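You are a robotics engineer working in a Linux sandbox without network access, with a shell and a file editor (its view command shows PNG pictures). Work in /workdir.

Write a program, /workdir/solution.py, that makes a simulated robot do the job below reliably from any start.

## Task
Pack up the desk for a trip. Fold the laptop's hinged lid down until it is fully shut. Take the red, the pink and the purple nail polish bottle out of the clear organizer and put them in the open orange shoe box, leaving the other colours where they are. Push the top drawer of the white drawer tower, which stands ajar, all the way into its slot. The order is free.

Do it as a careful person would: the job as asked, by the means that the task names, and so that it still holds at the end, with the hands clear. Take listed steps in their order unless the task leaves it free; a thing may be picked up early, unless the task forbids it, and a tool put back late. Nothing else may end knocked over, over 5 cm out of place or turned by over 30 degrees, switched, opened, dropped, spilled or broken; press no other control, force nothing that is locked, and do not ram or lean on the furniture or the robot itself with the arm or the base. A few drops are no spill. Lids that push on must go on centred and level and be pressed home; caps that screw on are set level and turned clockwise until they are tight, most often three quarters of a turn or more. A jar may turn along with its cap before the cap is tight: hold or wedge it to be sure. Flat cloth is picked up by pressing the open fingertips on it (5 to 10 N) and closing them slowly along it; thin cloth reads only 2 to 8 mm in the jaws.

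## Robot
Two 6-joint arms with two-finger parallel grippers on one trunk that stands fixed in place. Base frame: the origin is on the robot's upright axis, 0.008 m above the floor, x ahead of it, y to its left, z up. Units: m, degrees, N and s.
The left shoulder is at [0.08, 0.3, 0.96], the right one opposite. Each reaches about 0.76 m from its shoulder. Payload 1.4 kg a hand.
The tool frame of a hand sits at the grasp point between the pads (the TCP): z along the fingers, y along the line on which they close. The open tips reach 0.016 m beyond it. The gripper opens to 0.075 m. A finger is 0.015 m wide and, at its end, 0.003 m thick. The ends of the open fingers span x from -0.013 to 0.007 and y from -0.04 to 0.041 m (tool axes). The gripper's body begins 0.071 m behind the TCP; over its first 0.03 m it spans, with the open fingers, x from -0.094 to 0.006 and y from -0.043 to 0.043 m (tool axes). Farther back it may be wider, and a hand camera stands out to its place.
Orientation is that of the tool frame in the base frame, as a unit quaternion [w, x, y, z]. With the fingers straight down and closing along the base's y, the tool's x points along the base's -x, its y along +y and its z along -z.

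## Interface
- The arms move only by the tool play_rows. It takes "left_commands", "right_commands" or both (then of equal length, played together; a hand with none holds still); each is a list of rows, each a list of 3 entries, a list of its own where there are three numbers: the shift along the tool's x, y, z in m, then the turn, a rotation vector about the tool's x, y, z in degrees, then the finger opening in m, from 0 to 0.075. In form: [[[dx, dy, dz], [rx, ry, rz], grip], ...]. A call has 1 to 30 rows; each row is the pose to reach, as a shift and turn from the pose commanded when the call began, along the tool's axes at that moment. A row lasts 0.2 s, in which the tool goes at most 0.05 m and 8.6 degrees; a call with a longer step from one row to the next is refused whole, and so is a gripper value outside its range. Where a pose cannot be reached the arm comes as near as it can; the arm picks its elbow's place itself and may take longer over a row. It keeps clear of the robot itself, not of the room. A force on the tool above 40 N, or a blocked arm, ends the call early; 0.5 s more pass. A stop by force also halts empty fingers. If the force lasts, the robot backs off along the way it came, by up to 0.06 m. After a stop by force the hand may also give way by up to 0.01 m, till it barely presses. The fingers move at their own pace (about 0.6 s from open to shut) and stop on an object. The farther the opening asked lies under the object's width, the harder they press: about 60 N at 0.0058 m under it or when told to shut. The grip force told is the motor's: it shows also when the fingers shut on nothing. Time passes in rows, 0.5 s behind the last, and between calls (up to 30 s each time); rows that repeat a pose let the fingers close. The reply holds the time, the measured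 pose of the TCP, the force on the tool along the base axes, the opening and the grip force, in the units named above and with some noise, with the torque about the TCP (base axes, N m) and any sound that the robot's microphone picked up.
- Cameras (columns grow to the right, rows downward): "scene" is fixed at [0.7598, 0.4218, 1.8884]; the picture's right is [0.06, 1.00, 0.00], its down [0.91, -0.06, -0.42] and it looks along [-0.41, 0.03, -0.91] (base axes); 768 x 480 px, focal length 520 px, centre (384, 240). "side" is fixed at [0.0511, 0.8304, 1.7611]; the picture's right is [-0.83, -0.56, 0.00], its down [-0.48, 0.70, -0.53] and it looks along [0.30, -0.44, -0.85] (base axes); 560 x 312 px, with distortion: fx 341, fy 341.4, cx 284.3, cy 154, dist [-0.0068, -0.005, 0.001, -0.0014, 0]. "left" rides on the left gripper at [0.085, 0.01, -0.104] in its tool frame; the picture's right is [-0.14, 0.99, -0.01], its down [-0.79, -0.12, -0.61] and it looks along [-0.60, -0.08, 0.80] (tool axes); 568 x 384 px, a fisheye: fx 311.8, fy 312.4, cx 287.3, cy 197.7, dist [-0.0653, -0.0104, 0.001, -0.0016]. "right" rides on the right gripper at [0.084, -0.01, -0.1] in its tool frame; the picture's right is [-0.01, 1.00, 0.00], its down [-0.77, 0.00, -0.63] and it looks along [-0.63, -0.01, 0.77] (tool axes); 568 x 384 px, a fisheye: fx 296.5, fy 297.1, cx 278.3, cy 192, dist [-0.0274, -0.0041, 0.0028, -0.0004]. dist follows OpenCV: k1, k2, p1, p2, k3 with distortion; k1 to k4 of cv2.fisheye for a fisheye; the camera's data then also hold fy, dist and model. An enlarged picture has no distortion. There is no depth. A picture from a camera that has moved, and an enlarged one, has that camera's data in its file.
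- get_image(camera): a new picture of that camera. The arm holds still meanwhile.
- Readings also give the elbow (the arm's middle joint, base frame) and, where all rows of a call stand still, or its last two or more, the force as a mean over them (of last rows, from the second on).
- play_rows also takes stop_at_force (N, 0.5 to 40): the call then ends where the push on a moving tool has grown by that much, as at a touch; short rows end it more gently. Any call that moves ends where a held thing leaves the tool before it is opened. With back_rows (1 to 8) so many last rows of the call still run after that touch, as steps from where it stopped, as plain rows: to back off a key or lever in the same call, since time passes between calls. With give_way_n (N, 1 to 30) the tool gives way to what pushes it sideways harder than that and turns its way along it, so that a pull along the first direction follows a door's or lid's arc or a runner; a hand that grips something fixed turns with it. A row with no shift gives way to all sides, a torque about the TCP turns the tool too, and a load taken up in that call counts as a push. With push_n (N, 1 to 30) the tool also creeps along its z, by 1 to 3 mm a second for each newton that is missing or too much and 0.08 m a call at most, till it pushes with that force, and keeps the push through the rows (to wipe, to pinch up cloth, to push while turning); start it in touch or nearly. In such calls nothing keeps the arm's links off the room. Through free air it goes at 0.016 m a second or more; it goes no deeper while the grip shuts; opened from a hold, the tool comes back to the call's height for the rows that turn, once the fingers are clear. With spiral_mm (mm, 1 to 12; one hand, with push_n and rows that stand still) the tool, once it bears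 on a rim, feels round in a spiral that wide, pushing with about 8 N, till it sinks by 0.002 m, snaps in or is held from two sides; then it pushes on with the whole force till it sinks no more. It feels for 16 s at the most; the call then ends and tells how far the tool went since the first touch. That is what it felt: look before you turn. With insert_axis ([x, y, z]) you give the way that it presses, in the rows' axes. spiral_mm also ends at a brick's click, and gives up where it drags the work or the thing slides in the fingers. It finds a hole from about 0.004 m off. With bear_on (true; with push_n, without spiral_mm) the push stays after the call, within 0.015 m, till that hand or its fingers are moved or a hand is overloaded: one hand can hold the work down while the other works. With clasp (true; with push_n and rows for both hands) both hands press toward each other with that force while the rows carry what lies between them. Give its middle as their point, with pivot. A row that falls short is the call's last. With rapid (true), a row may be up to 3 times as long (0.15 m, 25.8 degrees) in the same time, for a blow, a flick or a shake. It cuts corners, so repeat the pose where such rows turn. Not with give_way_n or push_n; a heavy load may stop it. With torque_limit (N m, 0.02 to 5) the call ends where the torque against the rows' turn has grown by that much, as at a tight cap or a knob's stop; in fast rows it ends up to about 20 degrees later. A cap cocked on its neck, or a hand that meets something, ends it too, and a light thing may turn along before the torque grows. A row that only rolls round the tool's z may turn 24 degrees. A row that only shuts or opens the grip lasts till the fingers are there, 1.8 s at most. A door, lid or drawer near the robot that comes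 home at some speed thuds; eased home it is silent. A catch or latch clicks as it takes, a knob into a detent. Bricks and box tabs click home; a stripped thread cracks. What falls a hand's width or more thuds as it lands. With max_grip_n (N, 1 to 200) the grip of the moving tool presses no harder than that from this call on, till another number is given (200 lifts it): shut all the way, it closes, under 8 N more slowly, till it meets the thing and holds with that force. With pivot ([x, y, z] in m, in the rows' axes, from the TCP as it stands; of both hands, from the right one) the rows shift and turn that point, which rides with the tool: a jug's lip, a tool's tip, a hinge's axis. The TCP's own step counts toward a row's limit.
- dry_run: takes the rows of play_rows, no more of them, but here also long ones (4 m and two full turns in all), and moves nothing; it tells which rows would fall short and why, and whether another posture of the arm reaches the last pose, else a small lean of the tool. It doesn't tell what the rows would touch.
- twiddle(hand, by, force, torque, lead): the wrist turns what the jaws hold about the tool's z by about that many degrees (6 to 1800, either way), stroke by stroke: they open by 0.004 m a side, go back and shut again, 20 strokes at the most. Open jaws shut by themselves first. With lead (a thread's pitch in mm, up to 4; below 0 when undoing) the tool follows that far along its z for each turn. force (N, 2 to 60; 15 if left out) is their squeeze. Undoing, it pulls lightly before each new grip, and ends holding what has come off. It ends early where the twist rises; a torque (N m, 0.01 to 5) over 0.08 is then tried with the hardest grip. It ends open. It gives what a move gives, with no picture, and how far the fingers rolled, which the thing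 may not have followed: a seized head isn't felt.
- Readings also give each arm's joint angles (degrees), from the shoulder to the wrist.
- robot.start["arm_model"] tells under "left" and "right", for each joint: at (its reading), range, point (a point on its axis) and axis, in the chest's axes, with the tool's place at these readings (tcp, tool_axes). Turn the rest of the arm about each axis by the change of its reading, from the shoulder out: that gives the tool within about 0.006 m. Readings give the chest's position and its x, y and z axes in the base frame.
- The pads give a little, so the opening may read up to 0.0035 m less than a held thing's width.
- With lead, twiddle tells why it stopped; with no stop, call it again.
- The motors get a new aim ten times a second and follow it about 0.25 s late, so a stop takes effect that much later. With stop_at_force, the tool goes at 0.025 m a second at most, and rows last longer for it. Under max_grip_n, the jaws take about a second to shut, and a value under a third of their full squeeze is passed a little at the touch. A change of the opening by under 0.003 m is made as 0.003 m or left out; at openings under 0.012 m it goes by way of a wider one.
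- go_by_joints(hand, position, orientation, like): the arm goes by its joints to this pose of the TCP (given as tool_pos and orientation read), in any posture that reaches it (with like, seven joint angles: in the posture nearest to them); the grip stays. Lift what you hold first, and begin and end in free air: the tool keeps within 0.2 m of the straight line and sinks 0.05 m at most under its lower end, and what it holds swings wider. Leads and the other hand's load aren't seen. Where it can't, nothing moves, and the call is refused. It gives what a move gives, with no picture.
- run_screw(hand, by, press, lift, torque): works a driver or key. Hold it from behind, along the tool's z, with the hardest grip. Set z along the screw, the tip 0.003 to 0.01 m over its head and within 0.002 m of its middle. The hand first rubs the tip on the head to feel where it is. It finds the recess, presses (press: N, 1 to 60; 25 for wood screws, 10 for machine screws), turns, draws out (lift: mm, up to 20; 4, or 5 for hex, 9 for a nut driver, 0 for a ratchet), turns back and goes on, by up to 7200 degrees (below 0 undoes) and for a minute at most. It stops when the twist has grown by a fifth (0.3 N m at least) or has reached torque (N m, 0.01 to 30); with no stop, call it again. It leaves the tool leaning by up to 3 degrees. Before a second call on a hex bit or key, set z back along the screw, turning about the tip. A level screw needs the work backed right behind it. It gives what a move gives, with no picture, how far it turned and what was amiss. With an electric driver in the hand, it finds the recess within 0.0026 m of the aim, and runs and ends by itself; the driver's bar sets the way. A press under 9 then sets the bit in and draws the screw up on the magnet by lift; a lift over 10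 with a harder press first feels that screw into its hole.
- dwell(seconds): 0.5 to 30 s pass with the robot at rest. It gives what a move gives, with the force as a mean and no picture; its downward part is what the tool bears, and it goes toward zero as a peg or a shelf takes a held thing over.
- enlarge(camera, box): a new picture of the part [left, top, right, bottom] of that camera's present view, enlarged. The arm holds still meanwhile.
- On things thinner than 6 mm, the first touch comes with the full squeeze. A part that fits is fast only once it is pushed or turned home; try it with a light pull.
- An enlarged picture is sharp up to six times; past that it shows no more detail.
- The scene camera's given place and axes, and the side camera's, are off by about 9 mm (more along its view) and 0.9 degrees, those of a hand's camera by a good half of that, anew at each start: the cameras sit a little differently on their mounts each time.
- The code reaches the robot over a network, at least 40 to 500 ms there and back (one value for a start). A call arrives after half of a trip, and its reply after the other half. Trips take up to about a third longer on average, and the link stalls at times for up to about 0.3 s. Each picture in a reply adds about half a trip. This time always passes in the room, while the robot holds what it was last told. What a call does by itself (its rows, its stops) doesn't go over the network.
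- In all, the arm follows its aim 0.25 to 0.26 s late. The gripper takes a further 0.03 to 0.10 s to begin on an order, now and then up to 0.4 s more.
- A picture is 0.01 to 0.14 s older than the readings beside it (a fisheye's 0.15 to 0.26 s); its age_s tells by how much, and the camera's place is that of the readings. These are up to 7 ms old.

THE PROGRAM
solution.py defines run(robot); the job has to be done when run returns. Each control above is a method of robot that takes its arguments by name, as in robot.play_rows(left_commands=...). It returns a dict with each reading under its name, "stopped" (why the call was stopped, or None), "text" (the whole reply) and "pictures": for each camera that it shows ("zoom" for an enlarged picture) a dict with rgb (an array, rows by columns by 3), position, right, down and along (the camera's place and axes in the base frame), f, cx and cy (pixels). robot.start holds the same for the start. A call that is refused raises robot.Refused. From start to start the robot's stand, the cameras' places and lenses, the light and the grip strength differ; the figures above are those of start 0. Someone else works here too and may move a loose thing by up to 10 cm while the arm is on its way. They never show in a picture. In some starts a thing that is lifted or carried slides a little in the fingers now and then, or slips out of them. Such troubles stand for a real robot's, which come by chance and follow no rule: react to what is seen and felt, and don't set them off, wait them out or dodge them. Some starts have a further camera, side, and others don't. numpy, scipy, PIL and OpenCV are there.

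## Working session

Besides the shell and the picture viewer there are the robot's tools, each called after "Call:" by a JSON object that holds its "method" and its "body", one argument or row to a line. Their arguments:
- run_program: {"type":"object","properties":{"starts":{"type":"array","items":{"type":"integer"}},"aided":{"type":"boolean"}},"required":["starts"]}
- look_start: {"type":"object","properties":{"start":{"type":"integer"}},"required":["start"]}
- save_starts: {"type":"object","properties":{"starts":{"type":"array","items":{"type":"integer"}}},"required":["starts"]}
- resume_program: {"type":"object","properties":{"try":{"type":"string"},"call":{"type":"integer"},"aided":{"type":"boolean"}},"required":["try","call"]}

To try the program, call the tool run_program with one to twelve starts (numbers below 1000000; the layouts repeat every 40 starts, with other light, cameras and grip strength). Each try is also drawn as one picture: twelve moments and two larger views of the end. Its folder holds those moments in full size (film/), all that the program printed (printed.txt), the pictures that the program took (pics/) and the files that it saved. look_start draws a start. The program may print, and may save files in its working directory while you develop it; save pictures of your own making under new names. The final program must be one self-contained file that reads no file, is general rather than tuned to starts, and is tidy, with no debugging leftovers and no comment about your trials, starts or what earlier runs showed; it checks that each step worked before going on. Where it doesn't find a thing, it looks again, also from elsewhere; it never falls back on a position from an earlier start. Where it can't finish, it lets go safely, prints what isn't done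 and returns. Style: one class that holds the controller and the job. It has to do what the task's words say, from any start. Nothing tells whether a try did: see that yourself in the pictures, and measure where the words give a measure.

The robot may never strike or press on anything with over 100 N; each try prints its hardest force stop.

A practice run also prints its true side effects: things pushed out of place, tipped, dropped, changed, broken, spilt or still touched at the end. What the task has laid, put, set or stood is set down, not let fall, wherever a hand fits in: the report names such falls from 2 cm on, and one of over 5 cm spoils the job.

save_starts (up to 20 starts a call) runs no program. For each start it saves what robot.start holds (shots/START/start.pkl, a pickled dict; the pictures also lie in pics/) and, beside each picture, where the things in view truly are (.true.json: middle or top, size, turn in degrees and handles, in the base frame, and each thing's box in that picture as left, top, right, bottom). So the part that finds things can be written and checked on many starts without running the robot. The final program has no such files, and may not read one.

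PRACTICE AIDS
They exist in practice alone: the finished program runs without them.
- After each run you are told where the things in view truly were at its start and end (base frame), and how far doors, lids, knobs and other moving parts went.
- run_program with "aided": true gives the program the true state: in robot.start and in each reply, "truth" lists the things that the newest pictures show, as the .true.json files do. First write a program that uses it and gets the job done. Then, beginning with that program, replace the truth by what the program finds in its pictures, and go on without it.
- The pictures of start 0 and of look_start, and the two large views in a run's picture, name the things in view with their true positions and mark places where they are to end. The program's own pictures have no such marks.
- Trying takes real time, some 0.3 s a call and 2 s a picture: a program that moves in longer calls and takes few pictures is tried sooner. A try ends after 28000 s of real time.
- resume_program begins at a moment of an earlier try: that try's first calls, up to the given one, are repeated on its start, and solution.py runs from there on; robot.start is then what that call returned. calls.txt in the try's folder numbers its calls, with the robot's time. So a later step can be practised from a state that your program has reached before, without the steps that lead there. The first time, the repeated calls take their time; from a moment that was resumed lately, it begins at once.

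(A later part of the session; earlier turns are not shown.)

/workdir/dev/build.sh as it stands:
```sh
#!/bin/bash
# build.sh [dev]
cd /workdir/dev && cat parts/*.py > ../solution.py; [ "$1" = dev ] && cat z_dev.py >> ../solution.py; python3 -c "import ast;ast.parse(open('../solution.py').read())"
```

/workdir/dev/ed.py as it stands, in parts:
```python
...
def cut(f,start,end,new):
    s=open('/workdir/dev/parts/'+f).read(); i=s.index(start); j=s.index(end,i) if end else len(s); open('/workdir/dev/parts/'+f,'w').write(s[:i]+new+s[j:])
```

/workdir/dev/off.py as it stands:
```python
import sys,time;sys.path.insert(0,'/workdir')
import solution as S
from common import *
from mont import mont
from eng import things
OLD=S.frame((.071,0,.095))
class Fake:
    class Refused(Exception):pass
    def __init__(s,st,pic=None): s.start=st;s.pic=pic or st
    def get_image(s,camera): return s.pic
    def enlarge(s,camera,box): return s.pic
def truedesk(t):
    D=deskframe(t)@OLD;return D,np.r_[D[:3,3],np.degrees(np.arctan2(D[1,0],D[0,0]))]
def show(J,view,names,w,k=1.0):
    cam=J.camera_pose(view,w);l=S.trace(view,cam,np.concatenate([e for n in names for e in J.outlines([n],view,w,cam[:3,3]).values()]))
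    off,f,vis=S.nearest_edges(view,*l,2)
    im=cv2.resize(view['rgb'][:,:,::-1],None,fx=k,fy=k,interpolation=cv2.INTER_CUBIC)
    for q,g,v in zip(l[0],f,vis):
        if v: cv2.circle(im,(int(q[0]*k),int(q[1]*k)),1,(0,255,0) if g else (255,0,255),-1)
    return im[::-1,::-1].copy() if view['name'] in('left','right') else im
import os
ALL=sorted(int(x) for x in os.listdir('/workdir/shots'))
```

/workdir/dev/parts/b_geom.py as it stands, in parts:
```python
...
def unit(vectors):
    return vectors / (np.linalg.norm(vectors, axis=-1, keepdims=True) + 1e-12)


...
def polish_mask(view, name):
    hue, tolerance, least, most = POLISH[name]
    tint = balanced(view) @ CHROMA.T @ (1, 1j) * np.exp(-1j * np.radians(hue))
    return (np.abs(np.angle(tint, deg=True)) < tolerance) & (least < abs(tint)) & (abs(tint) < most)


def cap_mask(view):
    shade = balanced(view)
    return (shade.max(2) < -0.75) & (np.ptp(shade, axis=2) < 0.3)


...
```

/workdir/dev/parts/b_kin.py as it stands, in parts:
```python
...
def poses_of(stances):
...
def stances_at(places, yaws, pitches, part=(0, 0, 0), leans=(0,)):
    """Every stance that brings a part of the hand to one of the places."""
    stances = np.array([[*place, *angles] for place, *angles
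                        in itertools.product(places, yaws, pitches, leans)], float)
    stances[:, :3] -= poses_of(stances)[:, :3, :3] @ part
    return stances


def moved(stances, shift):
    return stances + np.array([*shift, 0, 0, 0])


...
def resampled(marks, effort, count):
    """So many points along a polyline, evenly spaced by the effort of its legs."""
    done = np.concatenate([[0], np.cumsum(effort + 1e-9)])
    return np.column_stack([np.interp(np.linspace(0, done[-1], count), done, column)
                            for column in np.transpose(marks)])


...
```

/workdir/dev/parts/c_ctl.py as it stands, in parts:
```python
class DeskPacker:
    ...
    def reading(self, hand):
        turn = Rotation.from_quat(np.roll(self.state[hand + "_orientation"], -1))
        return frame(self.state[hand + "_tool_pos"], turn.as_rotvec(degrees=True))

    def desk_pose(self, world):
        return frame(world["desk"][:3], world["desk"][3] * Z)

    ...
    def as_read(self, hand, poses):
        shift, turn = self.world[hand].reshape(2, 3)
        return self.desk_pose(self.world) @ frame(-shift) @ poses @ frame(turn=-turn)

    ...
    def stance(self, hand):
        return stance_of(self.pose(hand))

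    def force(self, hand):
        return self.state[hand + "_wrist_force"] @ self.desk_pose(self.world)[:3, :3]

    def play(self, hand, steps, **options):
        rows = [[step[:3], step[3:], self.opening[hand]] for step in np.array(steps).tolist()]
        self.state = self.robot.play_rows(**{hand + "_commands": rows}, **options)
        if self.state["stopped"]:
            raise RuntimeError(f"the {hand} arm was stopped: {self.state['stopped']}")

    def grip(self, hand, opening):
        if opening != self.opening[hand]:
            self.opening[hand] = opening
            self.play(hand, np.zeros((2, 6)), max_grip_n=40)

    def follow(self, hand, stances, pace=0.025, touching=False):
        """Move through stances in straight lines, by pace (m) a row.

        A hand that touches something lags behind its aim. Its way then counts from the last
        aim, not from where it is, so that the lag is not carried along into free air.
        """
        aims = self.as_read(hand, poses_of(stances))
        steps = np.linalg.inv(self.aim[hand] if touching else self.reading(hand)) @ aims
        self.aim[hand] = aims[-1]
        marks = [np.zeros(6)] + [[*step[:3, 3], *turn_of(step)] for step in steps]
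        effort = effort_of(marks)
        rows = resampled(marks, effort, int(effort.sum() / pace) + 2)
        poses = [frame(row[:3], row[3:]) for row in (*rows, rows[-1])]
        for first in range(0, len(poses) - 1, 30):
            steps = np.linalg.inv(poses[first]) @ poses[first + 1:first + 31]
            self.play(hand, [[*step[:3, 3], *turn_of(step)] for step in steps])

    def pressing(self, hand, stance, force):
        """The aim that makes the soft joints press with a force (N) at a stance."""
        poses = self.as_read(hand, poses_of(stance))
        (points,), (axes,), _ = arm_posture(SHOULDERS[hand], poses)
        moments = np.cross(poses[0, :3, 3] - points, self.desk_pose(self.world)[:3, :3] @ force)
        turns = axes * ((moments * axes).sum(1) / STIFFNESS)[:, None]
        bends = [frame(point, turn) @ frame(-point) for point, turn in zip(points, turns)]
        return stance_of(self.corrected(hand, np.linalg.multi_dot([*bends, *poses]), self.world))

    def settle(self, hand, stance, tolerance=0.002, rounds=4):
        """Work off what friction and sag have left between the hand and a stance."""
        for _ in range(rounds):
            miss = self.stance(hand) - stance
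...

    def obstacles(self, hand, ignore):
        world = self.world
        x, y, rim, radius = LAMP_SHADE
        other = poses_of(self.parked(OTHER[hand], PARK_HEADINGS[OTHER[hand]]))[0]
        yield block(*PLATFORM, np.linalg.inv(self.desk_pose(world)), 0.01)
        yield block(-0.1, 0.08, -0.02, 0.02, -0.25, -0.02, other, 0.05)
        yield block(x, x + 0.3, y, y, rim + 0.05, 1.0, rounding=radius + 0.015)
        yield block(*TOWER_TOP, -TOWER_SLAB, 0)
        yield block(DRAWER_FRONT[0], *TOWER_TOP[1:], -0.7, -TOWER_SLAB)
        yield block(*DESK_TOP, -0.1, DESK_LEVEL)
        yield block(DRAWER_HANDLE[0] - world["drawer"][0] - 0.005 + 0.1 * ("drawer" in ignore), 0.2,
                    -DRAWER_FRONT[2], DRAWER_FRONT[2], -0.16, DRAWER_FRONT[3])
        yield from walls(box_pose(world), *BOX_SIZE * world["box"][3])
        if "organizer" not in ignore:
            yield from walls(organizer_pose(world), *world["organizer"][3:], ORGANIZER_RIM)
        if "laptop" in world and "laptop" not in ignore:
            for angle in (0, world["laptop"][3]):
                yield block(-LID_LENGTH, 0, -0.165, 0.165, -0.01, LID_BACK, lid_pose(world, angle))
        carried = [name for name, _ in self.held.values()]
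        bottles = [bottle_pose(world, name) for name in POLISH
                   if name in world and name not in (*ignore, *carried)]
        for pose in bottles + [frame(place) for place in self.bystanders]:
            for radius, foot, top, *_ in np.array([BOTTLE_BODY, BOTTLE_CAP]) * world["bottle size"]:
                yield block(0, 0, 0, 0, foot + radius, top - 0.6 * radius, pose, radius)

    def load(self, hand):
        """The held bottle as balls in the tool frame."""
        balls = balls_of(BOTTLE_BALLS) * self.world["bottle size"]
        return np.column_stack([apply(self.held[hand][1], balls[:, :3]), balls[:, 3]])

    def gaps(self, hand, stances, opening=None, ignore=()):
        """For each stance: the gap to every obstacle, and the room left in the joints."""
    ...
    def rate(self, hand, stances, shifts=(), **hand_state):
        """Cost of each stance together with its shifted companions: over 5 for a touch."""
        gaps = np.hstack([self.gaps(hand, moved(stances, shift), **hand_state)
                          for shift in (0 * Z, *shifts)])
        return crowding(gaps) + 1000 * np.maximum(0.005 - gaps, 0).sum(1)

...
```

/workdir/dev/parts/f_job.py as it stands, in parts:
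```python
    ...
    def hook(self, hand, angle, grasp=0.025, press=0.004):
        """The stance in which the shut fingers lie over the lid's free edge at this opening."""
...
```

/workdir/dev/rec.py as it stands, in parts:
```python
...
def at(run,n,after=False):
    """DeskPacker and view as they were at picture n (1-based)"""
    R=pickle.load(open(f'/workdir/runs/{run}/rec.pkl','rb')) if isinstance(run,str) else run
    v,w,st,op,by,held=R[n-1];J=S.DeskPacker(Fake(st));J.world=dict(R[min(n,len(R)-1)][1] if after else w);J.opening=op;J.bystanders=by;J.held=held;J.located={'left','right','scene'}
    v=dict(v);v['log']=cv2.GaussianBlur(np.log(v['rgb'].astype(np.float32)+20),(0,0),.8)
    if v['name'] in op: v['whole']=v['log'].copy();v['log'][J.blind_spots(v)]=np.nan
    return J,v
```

Call:
{"method": "resume_program", "body": {
  "try": "011_start3",
  "call": 40
}}

```text
start 3: the program ran to its end; ended at 65 s after 3 calls; force stops 0; side effects: laptop lid is still touched; picture: runs/012_start3/film.png
truly, at the start (base frame, m): laptop lid middle [0.228, 0.715, 0.872], turned to 65.4 degrees (shut 0.0, open 125.0); nail polish bottle middle [0.554, 0.393, 0.783], turned 137.0 degrees; shoe box middle [0.438, 0.515, 0.81], turned 48.0 degrees; nail polish bottle middle [0.573, 0.358, 0.783], turned 31.0 degrees; nail polish bottle middle [0.601, 0.331, 0.783], turned -70.0 degrees; top drawer tower drawer middle [0.562, 0.257, 0.632], slid to 0.05 (shut 0.0, open 0.274); laptop middle [0.184, 0.666, 0.761], turned -42.0 degrees; rent card middle [-0.126, 0.957, 0.754], turned 46.0 degrees
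truly, at the end (base frame, m): laptop lid middle [0.184, 0.666, 0.773], turned to -0.0 degrees (shut 0.0, open 125.0); nail polish bottle middle [0.554, 0.393, 0.783], turned 137.0 degrees; shoe box middle [0.438, 0.515, 0.81], turned 48.0 degrees; nail polish bottle middle [0.573, 0.358, 0.783], turned 31.0 degrees; nail polish bottle middle [0.601, 0.331, 0.783], turned -70.0 degrees; top drawer tower drawer middle [0.562, 0.257, 0.632], slid to 0.05 (shut 0.0, open 0.274); laptop middle [0.184, 0.666, 0.761], turned -42.0 degrees; desk lamp middle [0.517, 0.647, 0.981], turned -42.0 degrees; desk lamp switch middle [0.6, 0.669, 0.775], slid to -0.0 (shut 0.0, open 0.002); nail polish bottle middle [0.588, 0.42, 0.783], turned -52.0 degrees
truly, parts that move: laptop lid turns from 0 (shut) to 125 (open) degrees: 65.4 at the start, -0 to 65.4 on the way, -0 at the end; top drawer tower drawer slides from 0 (shut) to 274 (open) mm: 50 at the start, 50 to 50 on the way, 50 at the end; desk lamp switch slides from 0 (shut) to 2 (open) mm: -0 at the start, -0 to -0 on the way, -0 at the end
time_s: 63.4
left_tool_pos: [0.1508, 0.5836, 0.8009]
left_orientation: [0.2, -0.354, 0.907, 0.112]
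left_wrist_force: [0.4, 1.6, 13.9]
left_moment: [0.0, -0.09, 0.02]
left_grip_width: 0.0
left_grasp_force: 14.7
left_joint angles: [-73.8, 8.8, 0.0, 142.0, 4.6, 79.9, -29.0]
left_elbow: [0.0769, 0.3582, 1.221]
left hand out of reach, approached as far as the arm can: row 1 (row 1: the arm would meet the robot's body; short by 0.009 m and 2.0 degrees)
right_tool_pos: [0.2611, -0.4674, 1.031]
right_orientation: [0.206, 0.327, 0.919, -0.075]
right_wrist_force: [2.7, -1.8, 2.3]
right_moment: [-0.01, -0.05, 0.03]
right_grip_width: 0.075
right_grasp_force: 0.1
right_joint angles: [-39.7, -14.9, 0.0, 106.7, 62.9, 89.9, -0.6]
right_elbow: [0.023, -0.269, 1.2149]
left joints allow a turn about the tool's z of: [60.0, 0.0]
chest position: [-0.0001, 0.0, 0.9601]
chest axes: [[1.0, 0.0, 0.0], [0.0, 1.0, 0.0002], [0.0, -0.0002, 1.0]]
['time_s: 64.3', 'left_tool_pos: [0.1508, 0.5836, 0.8009]', 'left_orientation: [0.2, -0.354, 0.907, 0.112]', 'left_wrist_force: [1.4, 2.7, 14.2]', 'left_moment: [-0.03, -0.11, 0.01]', 'left_grip_width: 0.0', 'left_grasp_force: 14.3', 'left_joint angles: [-73.8, 8.8, 0.0, 142.0, 4.6, 79.9, -29.0]', 'left_elbow: [0.0769, 0.3582, 1.221]', "left hand out of reach, approached as far as the arm can: row 1 (row 1: the arm would meet the robot's body; short by 0.01 m and 0.0 degrees)", "left joints allow a turn about the tool's z of: [60.0, 0.0]"] ['stopped', 'text', 'time_s', 'left_tool_pos', 'left_orientation', 'left_wrist_force', 'left_moment', 'left_grip_width', 'left_grasp_force', 'left_joint angles', 'left_elbow', 'left hand out of reach, approached as far as the arm can', 'right_tool_pos', 'right_orientation', 'right_wrist_force', 'right_moment', 'right_grip_width', 'right_grasp_force', 'right_joint angles', 'right_elbow', "left joints allow a turn about the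 tool's z of", 'chest position', 'chest axes', 'pictures']
left hand would fall short: row 1, 2 (row 1: the arm would meet the robot's body; short by 0.01 m and 0.0 degrees; no clear posture reaches the last pose from here; it does with the tool turned by [-10.0, -10.0, -3.0] degrees about the base axes) ['stopped', 'text', 'left hand would fall short', 'pictures']
every row is in reach ['stopped', 'text', 'every row is in reach', 'pictures']
```

```bash
cd /workdir/dev; cat rec.py; cat t7.py | head -50; cat t6.py | head -40; cat ed.py
```

```text
from off import *
np.set_printoptions(precision=3,suppress=True,linewidth=200)
def at(run,n,after=False):
    """DeskPacker and view as they were at picture n (1-based)"""
    R=pickle.load(open(f'/workdir/runs/{run}/rec.pkl','rb')) if isinstance(run,str) else run
    v,w,st,op,by,held=R[n-1];J=S.DeskPacker(Fake(st));J.world=dict(R[min(n,len(R)-1)][1] if after else w);J.opening=op;J.bystanders=by;J.held=held;J.located={'left','right','scene'}
    v=dict(v);v['log']=cv2.GaussianBlur(np.log(v['rgb'].astype(np.float32)+20),(0,0),.8)
    if v['name'] in op: v['whole']=v['log'].copy();v['log'][J.blind_spots(v)]=np.nan
    return J,v
from rec import *
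for run in ('010_start1','010_start5'):
    J,v=at(run,2,True);J.find_organizer(v);print(J.world['organizer'])
    for n in S.POLISH: m,e=J.find_bottle(v,n);print(m,e);J.world[n]=e
    J.bystanders=[p for p in J.bystanders if all(np.linalg.norm(p-J.world[n][:3])>.022 for n in S.POLISH)]
    t=time.time();print(J.plan_transfer('red'),time.time()-t)
    for e in ([.06,.05,.013,0,90,80],[.15,.144,.013,0,90,180],[.07,0,.013,0,90,-40]):
        J.world['red']=np.array(e,float);t=time.time()
        try:
            h,g,r=J.plan_transfer('red');print(h,g,r,round(time.time()-t,1));J.held={h:('red',np.linalg.inv(S.poses_of(g)[0])@S.bottle_pose(J.world,'red'))};J.state[h+'_grip_width']=.026
            t=time.time();l=J.landing(h,J.box_spots() if r is None else r);print('   ',l,np.sort(J.gaps(h,l)[0])[:3],round(time.time()-t,1));J.held={}
        except RuntimeError as x: print(x)
import pickle,numpy as np
O=pickle.load(open('t5.pkl','rb'))
def m(o): return np.sqrt(o[6])*o[7]*max(1-2*o[8],0)
for T in (True,False):
    G={}
    for o in O:
        if o[4]==T: G.setdefault(o[:4],[]).append(o)
    B=sorted([max(g,key=m) for g in G.values()],key=m,reverse=not T);print(T,len(B),np.quantile([m(b) for b in B],[.1,.5,.9]).round(2))
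    for b in B[:8]: print(*b[:4],np.round(b[5:10],2).tolist(),b[10][:2].round(2),round(m(b),2))
G={}
for o in O:
    if o[4]: G.setdefault(o[:4],[]).append(o)
r=[(max([m(o) for o in g if o[5]==0],default=0),max([m(o) for o in g if o[5]==90],default=0),max([m(o) for o in g if o[5] not in(0,90)],default=0),k) for k,g in G.items()]
for x in sorted(r,key=lambda x:x[0]/(max(x[1:3])+1e-3))[:16]: print(np.round(x[:3],2),*x[3])
def sub(f,a,b,c=1):
    s=open('/workdir/dev/parts/'+f).read(); assert s.count(a)>=1,(f,a); open('/workdir/dev/parts/'+f,'w').write(s.replace(a,b,c))
def cut(f,start,end,new):
    s=open('/workdir/dev/parts/'+f).read(); i=s.index(start); j=s.index(end,i) if end else len(s); open('/workdir/dev/parts/'+f,'w').write(s[:i]+new+s[j:])
```

```bash
cd /workdir/dev; ./build.sh; cat off.py | head -40; cat > t8.py <<'E'
from rec import *
for run in ('011_start3','011_start8','011_start1','011_start6','011_start10','010_start4'):
    R=pickle.load(open(f'/workdir/runs/{run}/rec.pkl','rb'))
    n=[i for i,r in enumerate(R) if 'laptop' in r[1]][1]
    J,v=at(R,n+1); w=J.world; print(run,n,w['desk'],w['laptop'])
    h=J.hook('left',0); print(' hook',h)
    for F in (0,14,20,25):
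        a=J.pressing('left',h,np.array([0,0,-F])); g=J.gaps('left',a,opening=0)[0]; print('  ',F,a,'plat',g[0].round(3),'room',g[-4:])
E
python3 t8.py
```

```text
import sys,time;sys.path.insert(0,'/workdir')
import solution as S
from common import *
from mont import mont
from eng import things
OLD=S.frame((.071,0,.095))
class Fake:
    class Refused(Exception):pass
    def __init__(s,st,pic=None): s.start=st;s.pic=pic or st
    def get_image(s,camera): return s.pic
    def enlarge(s,camera,box): return s.pic
def truedesk(t):
    D=deskframe(t)@OLD;return D,np.r_[D[:3,3],np.degrees(np.arctan2(D[1,0],D[0,0]))]
def show(J,view,names,w,k=1.0):
    cam=J.camera_pose(view,w);l=S.trace(view,cam,np.concatenate([e for n in names for e in J.outlines([n],view,w,cam[:3,3]).values()]))
    off,f,vis=S.nearest_edges(view,*l,2)
    im=cv2.resize(view['rgb'][:,:,::-1],None,fx=k,fy=k,interpolation=cv2.INTER_CUBIC)
    for q,g,v in zip(l[0],f,vis):
        if v: cv2.circle(im,(int(q[0]*k),int(q[1]*k)),1,(0,255,0) if g else (255,0,255),-1)
    return im[::-1,::-1].copy() if view['name'] in('left','right') else im
import os
ALL=sorted(int(x) for x in os.listdir('/workdir/shots'))
011_start3 6 [ 0.463  0.191  0.748 47.753] [ 0.262  0.552 -0.268 64.343]
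 hook [ 0.068  0.513  0.049 -0.268 25.     0.   ]
   0 [ 0.068  0.513  0.049 -0.268 25.     0.   ] plat 0.048 room [0.286 0.164 0.166 0.06 ]
   14 [ 0.021  0.491  0.021  0.625 14.647 -4.741] plat 0.012 room [0.296 0.146 0.154 0.061]
   20 [ 0.     0.481  0.012  1.247 10.154 -6.686] plat -0.003 room [0.301 0.138 0.149 0.061]
   25 [-0.018  0.473  0.006  1.873  6.375 -8.256] plat -0.015 room [0.304 0.13  0.145 0.061]
011_start8 4 [ 0.498  0.21   0.75  51.125] [ 0.264  0.552  0.016 82.699]
 hook [ 0.07   0.512  0.049  0.016 25.     0.   ]
   0 [ 0.07   0.512  0.049  0.016 25.     0.   ] plat 0.042 room [0.273 0.173 0.155 0.064]
   14 [ 0.035  0.498  0.029  0.341 17.544 -2.693] plat 0.016 room [0.282 0.158 0.149 0.064]
   20 [ 0.019  0.492  0.023  0.574 14.336 -3.825] plat 0.005 room [0.285 0.152 0.146 0.064]
   25 [ 0.006  0.487  0.018  0.81  11.656 -4.755] plat -0.004 room [0.288 0.146 0.144 0.064]
011_start1 6 [ 0.557  0.146  0.744 39.877] [ 0.262  0.556  0.013 67.341]
 hook [ 0.068  0.516  0.049  0.013 25.     0.   ]
   0 [ 0.068  0.516  0.049  0.013 25.     0.   ] plat 0.059 room [0.22  0.233 0.155 0.075]
   14 [ 0.021  0.505  0.018  0.405 14.664 -2.324] plat 0.031 room [0.229 0.216 0.145 0.075]
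   20 [ 0.     0.5    0.007  0.675 10.222 -3.284] plat 0.019 room [0.233 0.208 0.141 0.075]
   25 [-0.018  0.495 -0.     0.946  6.513 -4.064] plat 0.01 room [0.236 0.201 0.138 0.075]
011_start6 4 [ 0.459 -0.195  0.754  0.699] [ 0.265  0.556 -0.1   75.358]
 hook [ 0.071  0.516  0.049 -0.1   25.     0.   ]
   0 [ 0.071  0.516  0.049 -0.1   25.     0.   ] plat 0.177 room [0.116 0.339 0.13  0.085]
   14 [ 0.019  0.515  0.001 -0.014 13.065 -0.376] plat 0.141 room [0.124 0.323 0.121 0.085]
   20 [-0.006  0.514 -0.015  0.048  7.95  -0.527] plat 0.125 room [0.128 0.314 0.117 0.085]
   25 [-0.026  0.514 -0.028  0.111  3.687 -0.646] plat 0.113 room [0.131 0.306 0.114 0.085]
011_start10 4 [ 0.523  0.192  0.75  39.699] [ 0.266  0.557  0.522 70.653]
 hook [ 0.072  0.516  0.049  0.522 25.     0.   ]
   0 [ 0.072  0.516  0.049  0.522 25.     0.   ] plat 0.108 room [0.173 0.275 0.134 0.072]
   14 [ 0.031  0.503  0.016  0.824 15.955 -2.49 ] plat 0.082 room [0.181 0.261 0.128 0.072]
   20 [ 0.013  0.498  0.004  1.055 12.067 -3.534] plat 0.072 room [0.185 0.254 0.125 0.072]
   25 [-0.002  0.493 -0.005  1.294  8.821 -4.389] plat 0.063 room [0.188 0.247 0.123 0.072]
010_start4 4 [ 0.525  0.239  0.751 51.958] [ 0.263  0.555 -0.22  68.668]Traceback (most recent call last):
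  File "/workdir/dev/t8.py", line 6, in <module>
    h=J.hook('left',0); print(' hook',h)
  File "/workdir/solution.py", line 1102, in hook
    return self.choose(hand, stances, dislike, opening=SHUT, ignore=["laptop"])
           ~~~~~~~~~~~^^^^^^^^^^^^^^^^^^^^^^^^^^^^^^^^^^^^^^^^^^^^^^^^^^^^^^^^^
  File "/workdir/solution.py", line 679, in choose
    return stances[np.argmin(self.rate(hand, stances, **options) + dislike)]
                             ~~~~~~~~~^^^^^^^^^^^^^^^^^^^^^^^^^^
  File "/workdir/solution.py", line 673, in rate
    gaps = np.hstack([self.gaps(hand, moved(stances, shift), **hand_state)
                      ~~~~~~~~~^^^^^^^^^^^^^^^^^^^^^^^^^^^^^^^^^^^^^^^^^^^
  File "/workdir/solution.py", line 668, in gaps
    for obstacle in self.obstacles(hand, ignore)]
                    ~~~~~~~~~~~~~~^^^^^^^^^^^^^^
  File "/workdir/solution.py", line 637, in obstacles
    yield from walls(organizer_pose(world), *world["organizer"][3:], ORGANIZER_RIM)
                     ~~~~~~~~~~~~~~^^^^^^^
  File "/workdir/solution.py", line 184, in organizer_pose
    x, y, yaw, *_ = world["organizer"]
                    ~~~~~^^^^^^^^^^^^^
KeyError: 'organizer'
```

```bash
cd /workdir/dev; cat > t9.py <<'E'
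from rec import *
X,Y,Z=np.eye(3)
for run in ('011_start3','011_start8','011_start1','011_start6','011_start9','011_start10'):
    R=pickle.load(open(f'/workdir/runs/{run}/rec.pkl','rb'))
    J,v=at(R,12); w=J.world; print(run,w['desk'],w['right'],w['left'])
    x,z,radius,_=S.DRAWER_HANDLE
    for pitch in (45,55,65):
      st=S.stances_at([(x-radius,y,z) for y in (-.012,0,.012)],range(-45,46,5),[pitch],S.KNUCKLE)
      for hand in S.SHOULDERS:
        c=J.rate(hand,st,[-.08*X],opening=0,ignore=['drawer'])+.005*abs(st[:,3]); h=st[c.argmin()]
        a=J.pressing(hand,S.moved(h,.012*X),25*X)
        print('  ',pitch,hand[0],c.min().round(2),h[3],'room',J.gaps(hand,h,opening=0)[0,-4:],'aim',(a-h)[[0,2,4]],J.gaps(hand,a,opening=0)[0,-4:])
E
python3 t9.py; grep -h '> push_home' ../runs/011_*/log.txt | cut -c1-40 | tr '\n' ' '
```

```text
011_start3 [ 0.463  0.191  0.748 47.753] [-0.012  0.017 -0.01  -1.91   3.483 -4.938] [-0.018  0.011 -0.013  2.887  2.807 -5.628]
   45 l 0.3 -10.0 room [0.146 0.293 0.167 0.032] aim [ 0.106  0.055 19.482] [0.14  0.315 0.151 0.036]
   45 r 0.13 0.0 room [0.061 0.407 0.138 0.085] aim [ 0.128  0.212 39.953] [0.038 0.465 0.089 0.084]
   55 l 0.08 -15.0 room [0.165 0.276 0.128 0.042] aim [ 0.091  0.048 15.16 ] [0.16  0.294 0.114 0.046]
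   55 r 0.0 0.0 room [0.075 0.389 0.102 0.085] aim [ 0.107  0.202 35.736] [0.05  0.446 0.061 0.084]
   65 l 0.08 -15.0 room [0.165 0.271 0.098 0.048] aim [ 0.078  0.037 10.759] [0.162 0.284 0.086 0.053]
   65 r 0.0 0.0 room [0.077 0.375 0.07  0.085] aim [ 0.088  0.183 30.538] [0.053 0.43  0.039 0.085]
011_start8 [ 0.498  0.21   0.75  51.125] [-0.002 -0.014 -0.006  0.117  3.574  1.593] [ 0.009 -0.008  0.01   3.42  -2.861 -8.24 ]
   45 l 0.28 -10.0 room [0.124 0.306 0.17  0.032] aim [ 0.114  0.055 21.225] [0.119 0.329 0.166 0.035]
   45 r 0.13 0.0 room [0.035 0.434 0.153 0.087] aim [ 0.123  0.212 39.345] [0.015 0.488 0.107 0.087]
   55 l 0.08 -15.0 room [0.142 0.29  0.148 0.039] aim [ 0.099  0.05  17.4  ] [0.138 0.308 0.135 0.043]
   55 r 0.0 0.0 room [0.048 0.416 0.116 0.087] aim [ 0.103  0.204 35.237] [0.027 0.469 0.077 0.087]
   65 l 0.32 -40.0 room [0.197 0.232 0.039 0.076] aim [ 0.096  0.043 11.308] [0.19  0.251 0.028 0.081]
   65 r 0.0 0.0 room [0.052 0.402 0.084 0.088] aim [ 0.084  0.186 30.088] [0.031 0.454 0.054 0.088]
011_start1 [ 0.557  0.146  0.744 39.877] [-0.005 -0.009 -0.014  1.845  2.839 -0.443] [-0.003 -0.017 -0.003  0.294 -0.945 -0.883]
   45 l 0.19 -5.0 room [0.113 0.331 0.167 0.035] aim [ 0.128  0.078 21.254] [0.101 0.37  0.142 0.038]
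   45 r 0.13 0.0 room [0.035 0.435 0.156 0.088] aim [ 0.124  0.212 39.577] [0.015 0.488 0.109 0.089]
   55 l 0.03 -5.0 room [0.12  0.323 0.145 0.038] aim [ 0.11   0.071 17.126] [0.109 0.357 0.123 0.041]
   55 r 0.0 0.0 room [0.049 0.417 0.118 0.089] aim [ 0.104  0.204 35.55 ] [0.028 0.47  0.078 0.089]
   65 l 0.03 -5.0 room [0.122 0.317 0.118 0.044] aim [ 0.094  0.059 12.473] [0.113 0.346 0.1   0.046]
   65 r 0.0 0.0 room [0.053 0.403 0.086 0.089] aim [ 0.085  0.187 30.468] [0.032 0.454 0.055 0.089]
011_start6 [ 0.459 -0.195  0.754  0.699] [-0.006  0.006 -0.006  1.512  0.73   1.353] [-0.006  0.007  0.002 -1.26  -1.314 -3.182]
   45 l 13.49 -45.0 room [0.047 0.419 0.158 0.086] aim [ 0.174  0.123 26.58 ] [0.033 0.461 0.127 0.088]
   45 r 0.82 -35.0 room [0.209 0.235 0.124 0.037] aim [ 0.156  0.14  21.54 ] [0.175 0.318 0.073 0.034]
   55 l 21.36 -45.0 room [0.064 0.4   0.12  0.087] aim [ 0.163  0.121 23.667] [0.05  0.44  0.093 0.087]
   55 r 0.59 -45.0 room [0.199 0.235 0.127 0.028] aim [ 0.142  0.121 12.294] [0.167 0.319 0.079 0.025]
   65 l 33.99 -45.0 room [0.071 0.384 0.087 0.089] aim [ 0.152  0.112 20.136] [0.057 0.423 0.065 0.086]
   65 r 0.66 -45.0 room [0.196 0.232 0.107 0.032] aim [0.12  0.101 7.663] [0.166 0.31  0.065 0.029]
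011_start9 [ 0.514 -0.189  0.758  3.378] [-0.002 -0.047 -0.003  0.208  3.952  1.041] [ 0.004 -0.041  0.     0.598  2.246 -0.717]
   45 l 0.62 -5.0 room [0.023 0.436 0.154 0.048] aim [ 0.144  0.106 21.577] [0.013 0.475 0.169 0.05 ]
   45 r 0.31 -10.0 room [0.196 0.261 0.088 0.065] aim [ 0.14   0.161 32.318] [0.162 0.333 0.041 0.065]
   55 l 0.67 -45.0 room [0.067 0.398 0.11  0.087] aim [ 0.157  0.123 23.098] [0.052 0.438 0.084 0.088]
   55 r 0.19 -30.0 room [0.177 0.27  0.095 0.049] aim [ 0.124  0.134 19.051] [0.146 0.342 0.053 0.047]
   65 l 8.51 -45.0 room [0.088 0.364 0.068 0.088] aim [ 0.143  0.115 20.208] [0.071 0.405 0.047 0.087]
   65 r 0.2 -40.0 room [0.149 0.287 0.106 0.041] aim [0.11  0.106 8.664] [0.123 0.358 0.069 0.039]
011_start10 [ 0.523  0.192  0.75  39.699] [0. 0. 0. 0. 0. 0.] [-0.009 -0.004 -0.004  2.369 -2.652 -3.037]
   45 l 0.14 0.0 room [0.131 0.31  0.172 0.033] aim [ 0.126  0.081 22.361] [0.117 0.355 0.143 0.035]
   45 r 0.13 0.0 room [0.022 0.444 0.17  0.085] aim [ 0.13   0.212 40.047] [0.006 0.498 0.124 0.085]
   55 l 0.03 0.0 room [0.137 0.302 0.153 0.035] aim [ 0.107  0.074 18.289] [0.125 0.343 0.127 0.037]
   55 r 0.0 0.0 room [0.039 0.426 0.131 0.086] aim [ 0.111  0.207 36.399] [0.019 0.479 0.089 0.086]
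   65 l 0.33 -40.0 room [0.192 0.248 0.033 0.082] aim [ 0.115  0.081 17.672] [0.175 0.286 0.013 0.087]
   65 r 0.0 0.0 room [0.046 0.41  0.097 0.087] aim [ 0.092  0.193 31.608] [0.026 0.463 0.065 0.087]
  32.8 > push_home left   85.7 > push_home right   32.0 > push_home left   75.4 > push_home left   34.3 > push_home left  105.3 > push_home right  289.5 > push_home left   34.3 > push_home left   88.2 > push_home right   28.4 > push_home left   77.8 > push_home right  265.2 > push_home right   45.6 > push_home left  102.8 > push_home right 
```

```bash
cd /workdir; dev/lg runs/011_start3/log.txt | grep -n -B4 -m1 'no clear way' | cut -c1-130; dev/lg runs/011_start6/log.txt | grep -B7 -A7 '< find_bottle purple ((\.[012]\|< find_bottle purple ((,\|None))' | cut -c1-170 | head -40
```

```text
328- 334.5 < push_home left False 47.3s
329- 336.0 l 4 [.109 .563 .439] [19 102 18] F [2 -1 -2] g .0 
330- 336.0 !! shut_laptop RuntimeError("the laptops lid is not shut")
331- 336.0 > withdraw
332: 336.0 !! withdraw RuntimeError(there is no clear way for the left hand)
```

```bash
cd /workdir; dev/lg runs/011_start6/log.txt | grep -n 'find_bottle purple\|> withdraw\|pic' | cut -c1-130 | tail -22
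```

```text
232: 261.5 pic 22 left 
240: 268.2 pic 23 left 
256: 286.1 pic 24 left 
265: 297.1 pic 25 right 
267: 297.1 < find_bottle purple ((.8989619544152639), ([.172, .005, .004,  ,  , ])) .2s
273: 304.4 pic 26 right 
280: 311.4 pic 27 right 
288: 321.6 pic 28 right 
296: 327.3 pic 29 right 
312: 348.0 pic 30 left 
314: 348.0 < find_bottle purple ((.9243948024886637), ([.04 , .089,  ,  ,  , ])) .2s
321: 356.4 pic 31 left 
326: 361.2 pic 32 left 
333: 370.4 pic 33 left 
340: 375.2 pic 34 left 
352: 388.5 pic 35 left 
354: 388.5 < find_bottle purple (.0, None) .1s
355: 388.5 > withdraw
359: 392.0 pic 36 scene 
362: 392.0 pic 37 scene [281, 6, 631, 306]
364: 392.0 < find_bottle purple ((.7800783138962595), ([.12 , .269, .014,  ,  , ])) .2s
365: 392.0 > withdraw
```

```bash
cd /workdir/dev; cat > t10.py <<'E'
from rec import *
J,v=at('011_start6',35,True)
c,d=S.polish_mask(v,'purple'),S.cap_mask(v)
im=v['rgb'][:,:,::-1].copy();m=im.copy();m[c]=(0,255,0);m[d]=(255,0,0)
cv2.imwrite('m.png',np.hstack([im[::-1,::-1],m[::-1,::-1]]))
E
python3 t10.py
```

```text
(no output)
```

View /workdir/dev/m.png

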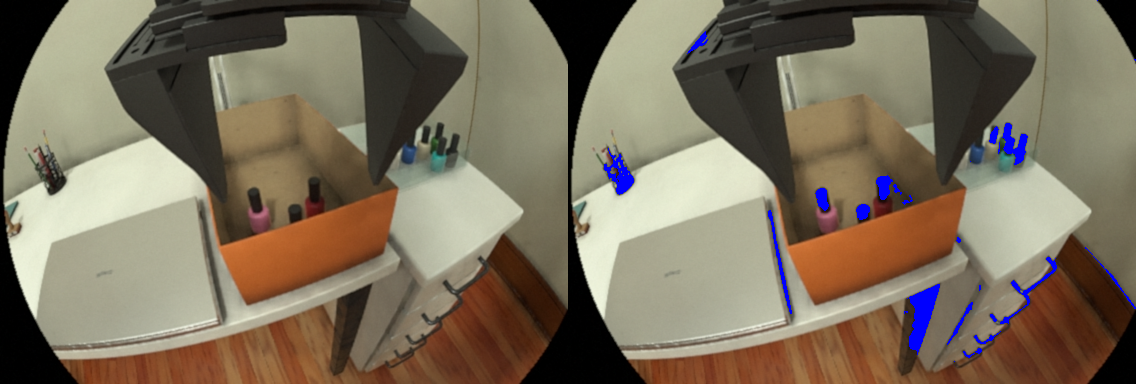

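```bash
cd /workdir/dev; cat > /tmp/e.py <<'E'
import sys;sys.path.insert(0,'/workdir/dev')
from ed import *
cut('c_ctl.py','    def play(','    def obstacles(','''    def play(self, hand, steps, **options):
        """Play rows of shifts and turns; returns whether the arm took all of them."""
        rows = [[step[:3], step[3:], self.opening[hand]] for step in np.array(steps).tolist()]
        self.state = self.robot.play_rows(**{hand + "_commands": rows}, **options)
        return not self.state["stopped"] and "out of reach" not in self.state["text"]

    def grip(self, hand, opening):
        if opening != self.opening[hand]:
            self.opening[hand] = opening
            self.play(hand, np.zeros((2, 6)), max_grip_n=40)

    def follow(self, hand, stances, pace=0.025):
        """Move through stances in free air, by pace (m) a row."""
        aims = self.as_read(hand, poses_of(stances))
        for steps, self.aim[hand] in calls_along([self.reading(hand), *aims], pace):
            if not self.play(hand, steps):
                miss = np.linalg.norm((self.reading(hand) - self.aim[hand])[:3, 3])
                if self.state["stopped"] or miss > 0.03:
                    raise RuntimeError(f"the {hand} arm could not keep to its way")

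    def bear_on(self, hand, stance, force):
        """Aim a hand that touches something so that it presses with a force (N) at a stance.

        Such a hand lags far behind its aim, so the rows count from the last aim.
        Returns whether the arm took the new aim.
        """
        aim = pressing(hand, self.as_read(hand, poses_of(stance))[0],
                       self.desk_pose(self.world)[:3, :3] @ force)
        for steps, self.aim[hand] in calls_along([self.aim[hand], aim], 0.012):
            if not self.play(hand, steps):
                self.aim[hand] = self.felt_aim(hand)
                return False
        return True

    def felt_aim(self, hand):
        """Where a hand is aimed, judging by the load on its motors."""
        return pressing(hand, self.reading(hand), *-np.array(
            [self.state[hand + "_wrist_force"], self.state[hand + "_moment"]]))

    def settle(self, hand, stance, tolerance=0.002, rounds=4):
        """Work off what friction and sag have left between the hand and a stance."""
        for _ in range(rounds):
            miss = self.stance(hand) - stance
            if np.linalg.norm(miss[:3]) < tolerance and np.abs(miss[3:]).max() < 2.5:
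                break
            if self.force(hand) @ unit(miss[:3]) > 13:
                self.aim[hand] = self.felt_aim(hand)
                self.bear_on(hand, self.stance(hand), 0 * Z)
                raise RuntimeError(f"the {hand} hand has met something")
            self.follow(hand, stance + 0.2 * miss, pace=0.01)

    def push_home(self, hand, marks):
        """Push a stiff part through stances, as hard as it takes, and then ease off.

        Returns whether the part came to bear on a stop at the last stance.
        """
        legs = np.linalg.norm(np.diff(marks, axis=0)[:, :3], axis=1)
        way = resampled(marks, legs, int(legs.sum() / 0.002) + 2)
        ahead = unit(np.gradient(way[:, :3], axis=0))
        push, reached, stalls, home = 0.0, 0, 0, False
        for _ in range(len(way) // 6 + 20):
            before, last = self.stance(hand), reached
            reached = np.linalg.norm((way - before)[:, :3], axis=1).argmin()
            i = min(reached + np.clip(reached - last + 2, 2, 10), len(way) - 1)
            taken = self.bear_on(hand, way[i], push * ahead[i])
            short, gained = np.diff([way[i], self.stance(hand), before], axis=0)[:, :3] @ -ahead[i]
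            stalls = stalls + 1 if gained < 0.0025 else 0
            if i == len(way) - 1 and short < 0.008:
                home = short > -0.013 and (stalls > 2 or not taken)
                if home or short < -0.02:
                    break
                more = 4
            else:
                more = short / (self.give(hand, way[i], ahead[i]) @ ahead[i]) + 2.5 * (stalls > 0)
            push += min(more, 33 - np.linalg.norm(self.force(hand)), 35 - push) if taken else -2
        self.bear_on(hand, self.stance(hand), 0 * Z)
        return home

''')
E
grep -h -A40 '> push_home' ../runs/011_start{1,10,6,9}/log.txt | awk '/> push_home/{n=0;print} /F \[/{a[n++]=$0} /< push_home/{for(i=n-9;i<n-1;i++)print a[i]; print}' > /tmp/l.txt; ./lg /tmp/l.txt | cut -c1-70 | sed 's/ g .0//'
```

```text
 32.8 > push_home left
 50.3 l 2 [.087 .51 .132] [- 28 -1] F [6 -1 10] 
 51.5 l 3 [.071 .508 .107] [- 25 -1] F [3 -2 11] 
 52.8 l 4 [.066 .508 .082] [- 26 -1] F [4 1 10] 
 54.0 l 3 [.064 .509 .06] [- 24 -1] F [1 -1 11] 
 55.0 l 2 [.064 .508 .049] [- 24 -1] F [1  12] thud
 56.2 l 3 [.063 .508 .048] [- 24 -1] F [- - 15] 
 57.4 l 3 [.061 .509 .048] [- 24 -1] F [1 -1 19] 
 58.6 l 3 [.058 .507 .046] [- 23 -1] F [- - 22] 
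 60.6 < push_home left True 40.5s
 85.7 > push_home right
 94.6 r 4 [-.072 -.016 -.126] [-1 56 -] F [-23 -1 3] 
 95.6 r 2 [-.064 -.015 -.125] [-1 57 -] F [-20  1] 
 96.5 r 2 [-.051 -.016 -.125] [-1 57 -] F [-23 - 3] 
 97.8 r 3 [-.032 -.016 -.125] [-1 57 -] F [-26 -1 4] 
 98.7 r 2 [-.029 -.015 -.125] [-1 57 -] F [-23 -1 3] 
 100.3 r 5 [-.028 -.017 -.123] [-1 57 -] F [-30 1 4] 
 101.7 r 4 [-.027 -.017 -.122] [-1 57 -] F [-19 - -4] 
 103.3 r 5 [-.025 -.017 -.121] [-1 58 -] F [-32 - 4] 
 107.5 < push_home right True 35.6s
 32.0 > push_home left
 44.0 l 3 [.096 .513 .132] [1 30 -] F [4  4] 
 45.2 l 3 [.092 .513 .122] [1 30 -] F [1 -1 5] 
 46.4 l 3 [.082 .511 .106] [1 28 -1] F [3  5] 
 47.6 l 3 [.077 .511 .087] [ 27 -1] F [1 -1 4] 
 48.8 l 3 [.074 .511 .066] [ 26 -1] F [-1 -1 5] 
 50.0 l 3 [.073 .511 .052] [ 25 -1] F [-  9] thud
 51.2 l 3 [.073 .511 .052] [ 25 -1] F [ - 11] 
 52.4 l 3 [.073 .51 .052] [1 25 -1] F [-1 -1 16] 
 54.2 < push_home left True 27.0s
 75.4 > push_home left
 79.6 l 3 [-.077 -.015 -.127] [-1 56 ] F [-7 4 3] 
 80.8 l 3 [-.075 -.015 -.128] [-1 56 ] F [-11 3 2] 
 82.0 l 3 [-.067 -.016 -.128] [- 56 -1] F [-11 2 ] 
 83.3 l 3 [-.053 -.016 -.128] [- 57 -1] F [-10 2 -1] 
 84.5 l 3 [-.035 -.017 -.129] [- 57 -1] F [-10  -1] 
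 85.5 l 2 [-.032 -.017 -.129] [- 56 -1] F [-11 1 -1] 
 86.7 l 3 [-.026 -.017 -.128] [ 57 -1] F [-13 - -3] thud
 87.9 l 3 [-.025 -.017 -.128] [ 57 -1] F [-19 3 -] 
 90.1 < push_home left True 22.6s
 34.3 > push_home left
 52.1 l 3 [.083 .518 .122] [ 29 -] F [1 - 4] 
 53.5 l 3 [.075 .518 .11] [ 27 -] F [2 - 4] 
 54.9 l 3 [.071 .518 .093] [- 27 -] F [1  5] 
 56.3 l 3 [.068 .518 .074] [ 25 -] F [-2  3] 
 57.7 l 3 [.066 .518 .055] [ 25 -] F [ - 4] 
 58.8 l 2 [.066 .518 .053] [ 25 -] F [-1 -2 7] 
 60.2 l 3 [.065 .517 .052] [- 24 -] F [1  11] 
 61.6 l 3 [.064 .518 .052] [ 24 -] F [-1 - 15] 
 63.8 < push_home left True 35.5s
 88.2 > push_home right
 96.2 r 3 [-.071 .017 -.125] [-41 56 1] F [-14 -1 2] 
 97.5 r 3 [-.054 .017 -.125] [-41 56 1] F [-13 -1 1] 
 98.9 r 3 [-.034 .017 -.125] [-40 56 ] F [-18 -3 5] thud
 100.1 r 2 [-.034 .016 -.125] [-40 56 -1] F [-21 -2 7] 
 101.6 r 4 [-.033 .016 -.124] [-40 56 -1] F [-24 -1 5] 
 103.0 r 3 [-.032 .016 -.123] [-40 56 -1] F [-25 -1 5] 
 104.4 r 3 [-.032 .016 -.123] [-41 56 -] F [-31 -1 8] 
 105.6 r 2 [-.031 .016 -.123] [-41 57 -] F [-32 -1 8] 
 108.9 < push_home right True 30.8s
 45.6 > push_home left
 68.0 l 3 [.085 .517 .097] [-1 30 -] F [1 -1 12] 
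 69.1 l 2 [.08 .517 .088] [-1 28 -] F [3 - 11] 
 70.4 l 3 [.077 .517 .071] [-1 27 -] F [ -1 10] 
 71.7 l 3 [.075 .517 .052] [-1 26 -] F [3 -1 10] 
 72.8 l 2 [.075 .517 .049] [-1 26 -] F [3  11] 
 74.3 l 4 [.074 .517 .042] [-1 26 -] F [2 - 12] thud
 75.5 l 3 [.071 .517 .04] [-1 25 -] F [3 1 17] 
 76.8 l 3 [.07 .517 .039] [- 25 -] F [1  20] 
 79.7 < push_home left True 46.5s
 102.8 > push_home right
 107.7 r 3 [-.083 .006 -.13] [- 55 -1] F [-7 -2 ] 
 109.2 r 4 [-.076 .006 -.129] [-1 55 -1] F [-11 -1 1] 
 110.3 r 2 [-.066 .006 -.129] [-1 56 -] F [-9 -1 -1] 
 111.6 r 3 [-.052 .006 -.128] [-1 56 -] F [-10  -] 
 112.9 r 3 [-.034 .006 -.128] [-1 56 -] F [-10 - -1] 
 114.0 r 2 [-.031 .006 -.129] [-1 56 -] F [-12 -1 ] thud
 115.5 r 4 [-.03 .005 -.127] [-2 56 -1] F [-15 -1 -2] 
 117.0 r 4 [-.029 .004 -.126] [-2 56 -1] F [-19  -] 
 119.8 < push_home right True 26.0s
```

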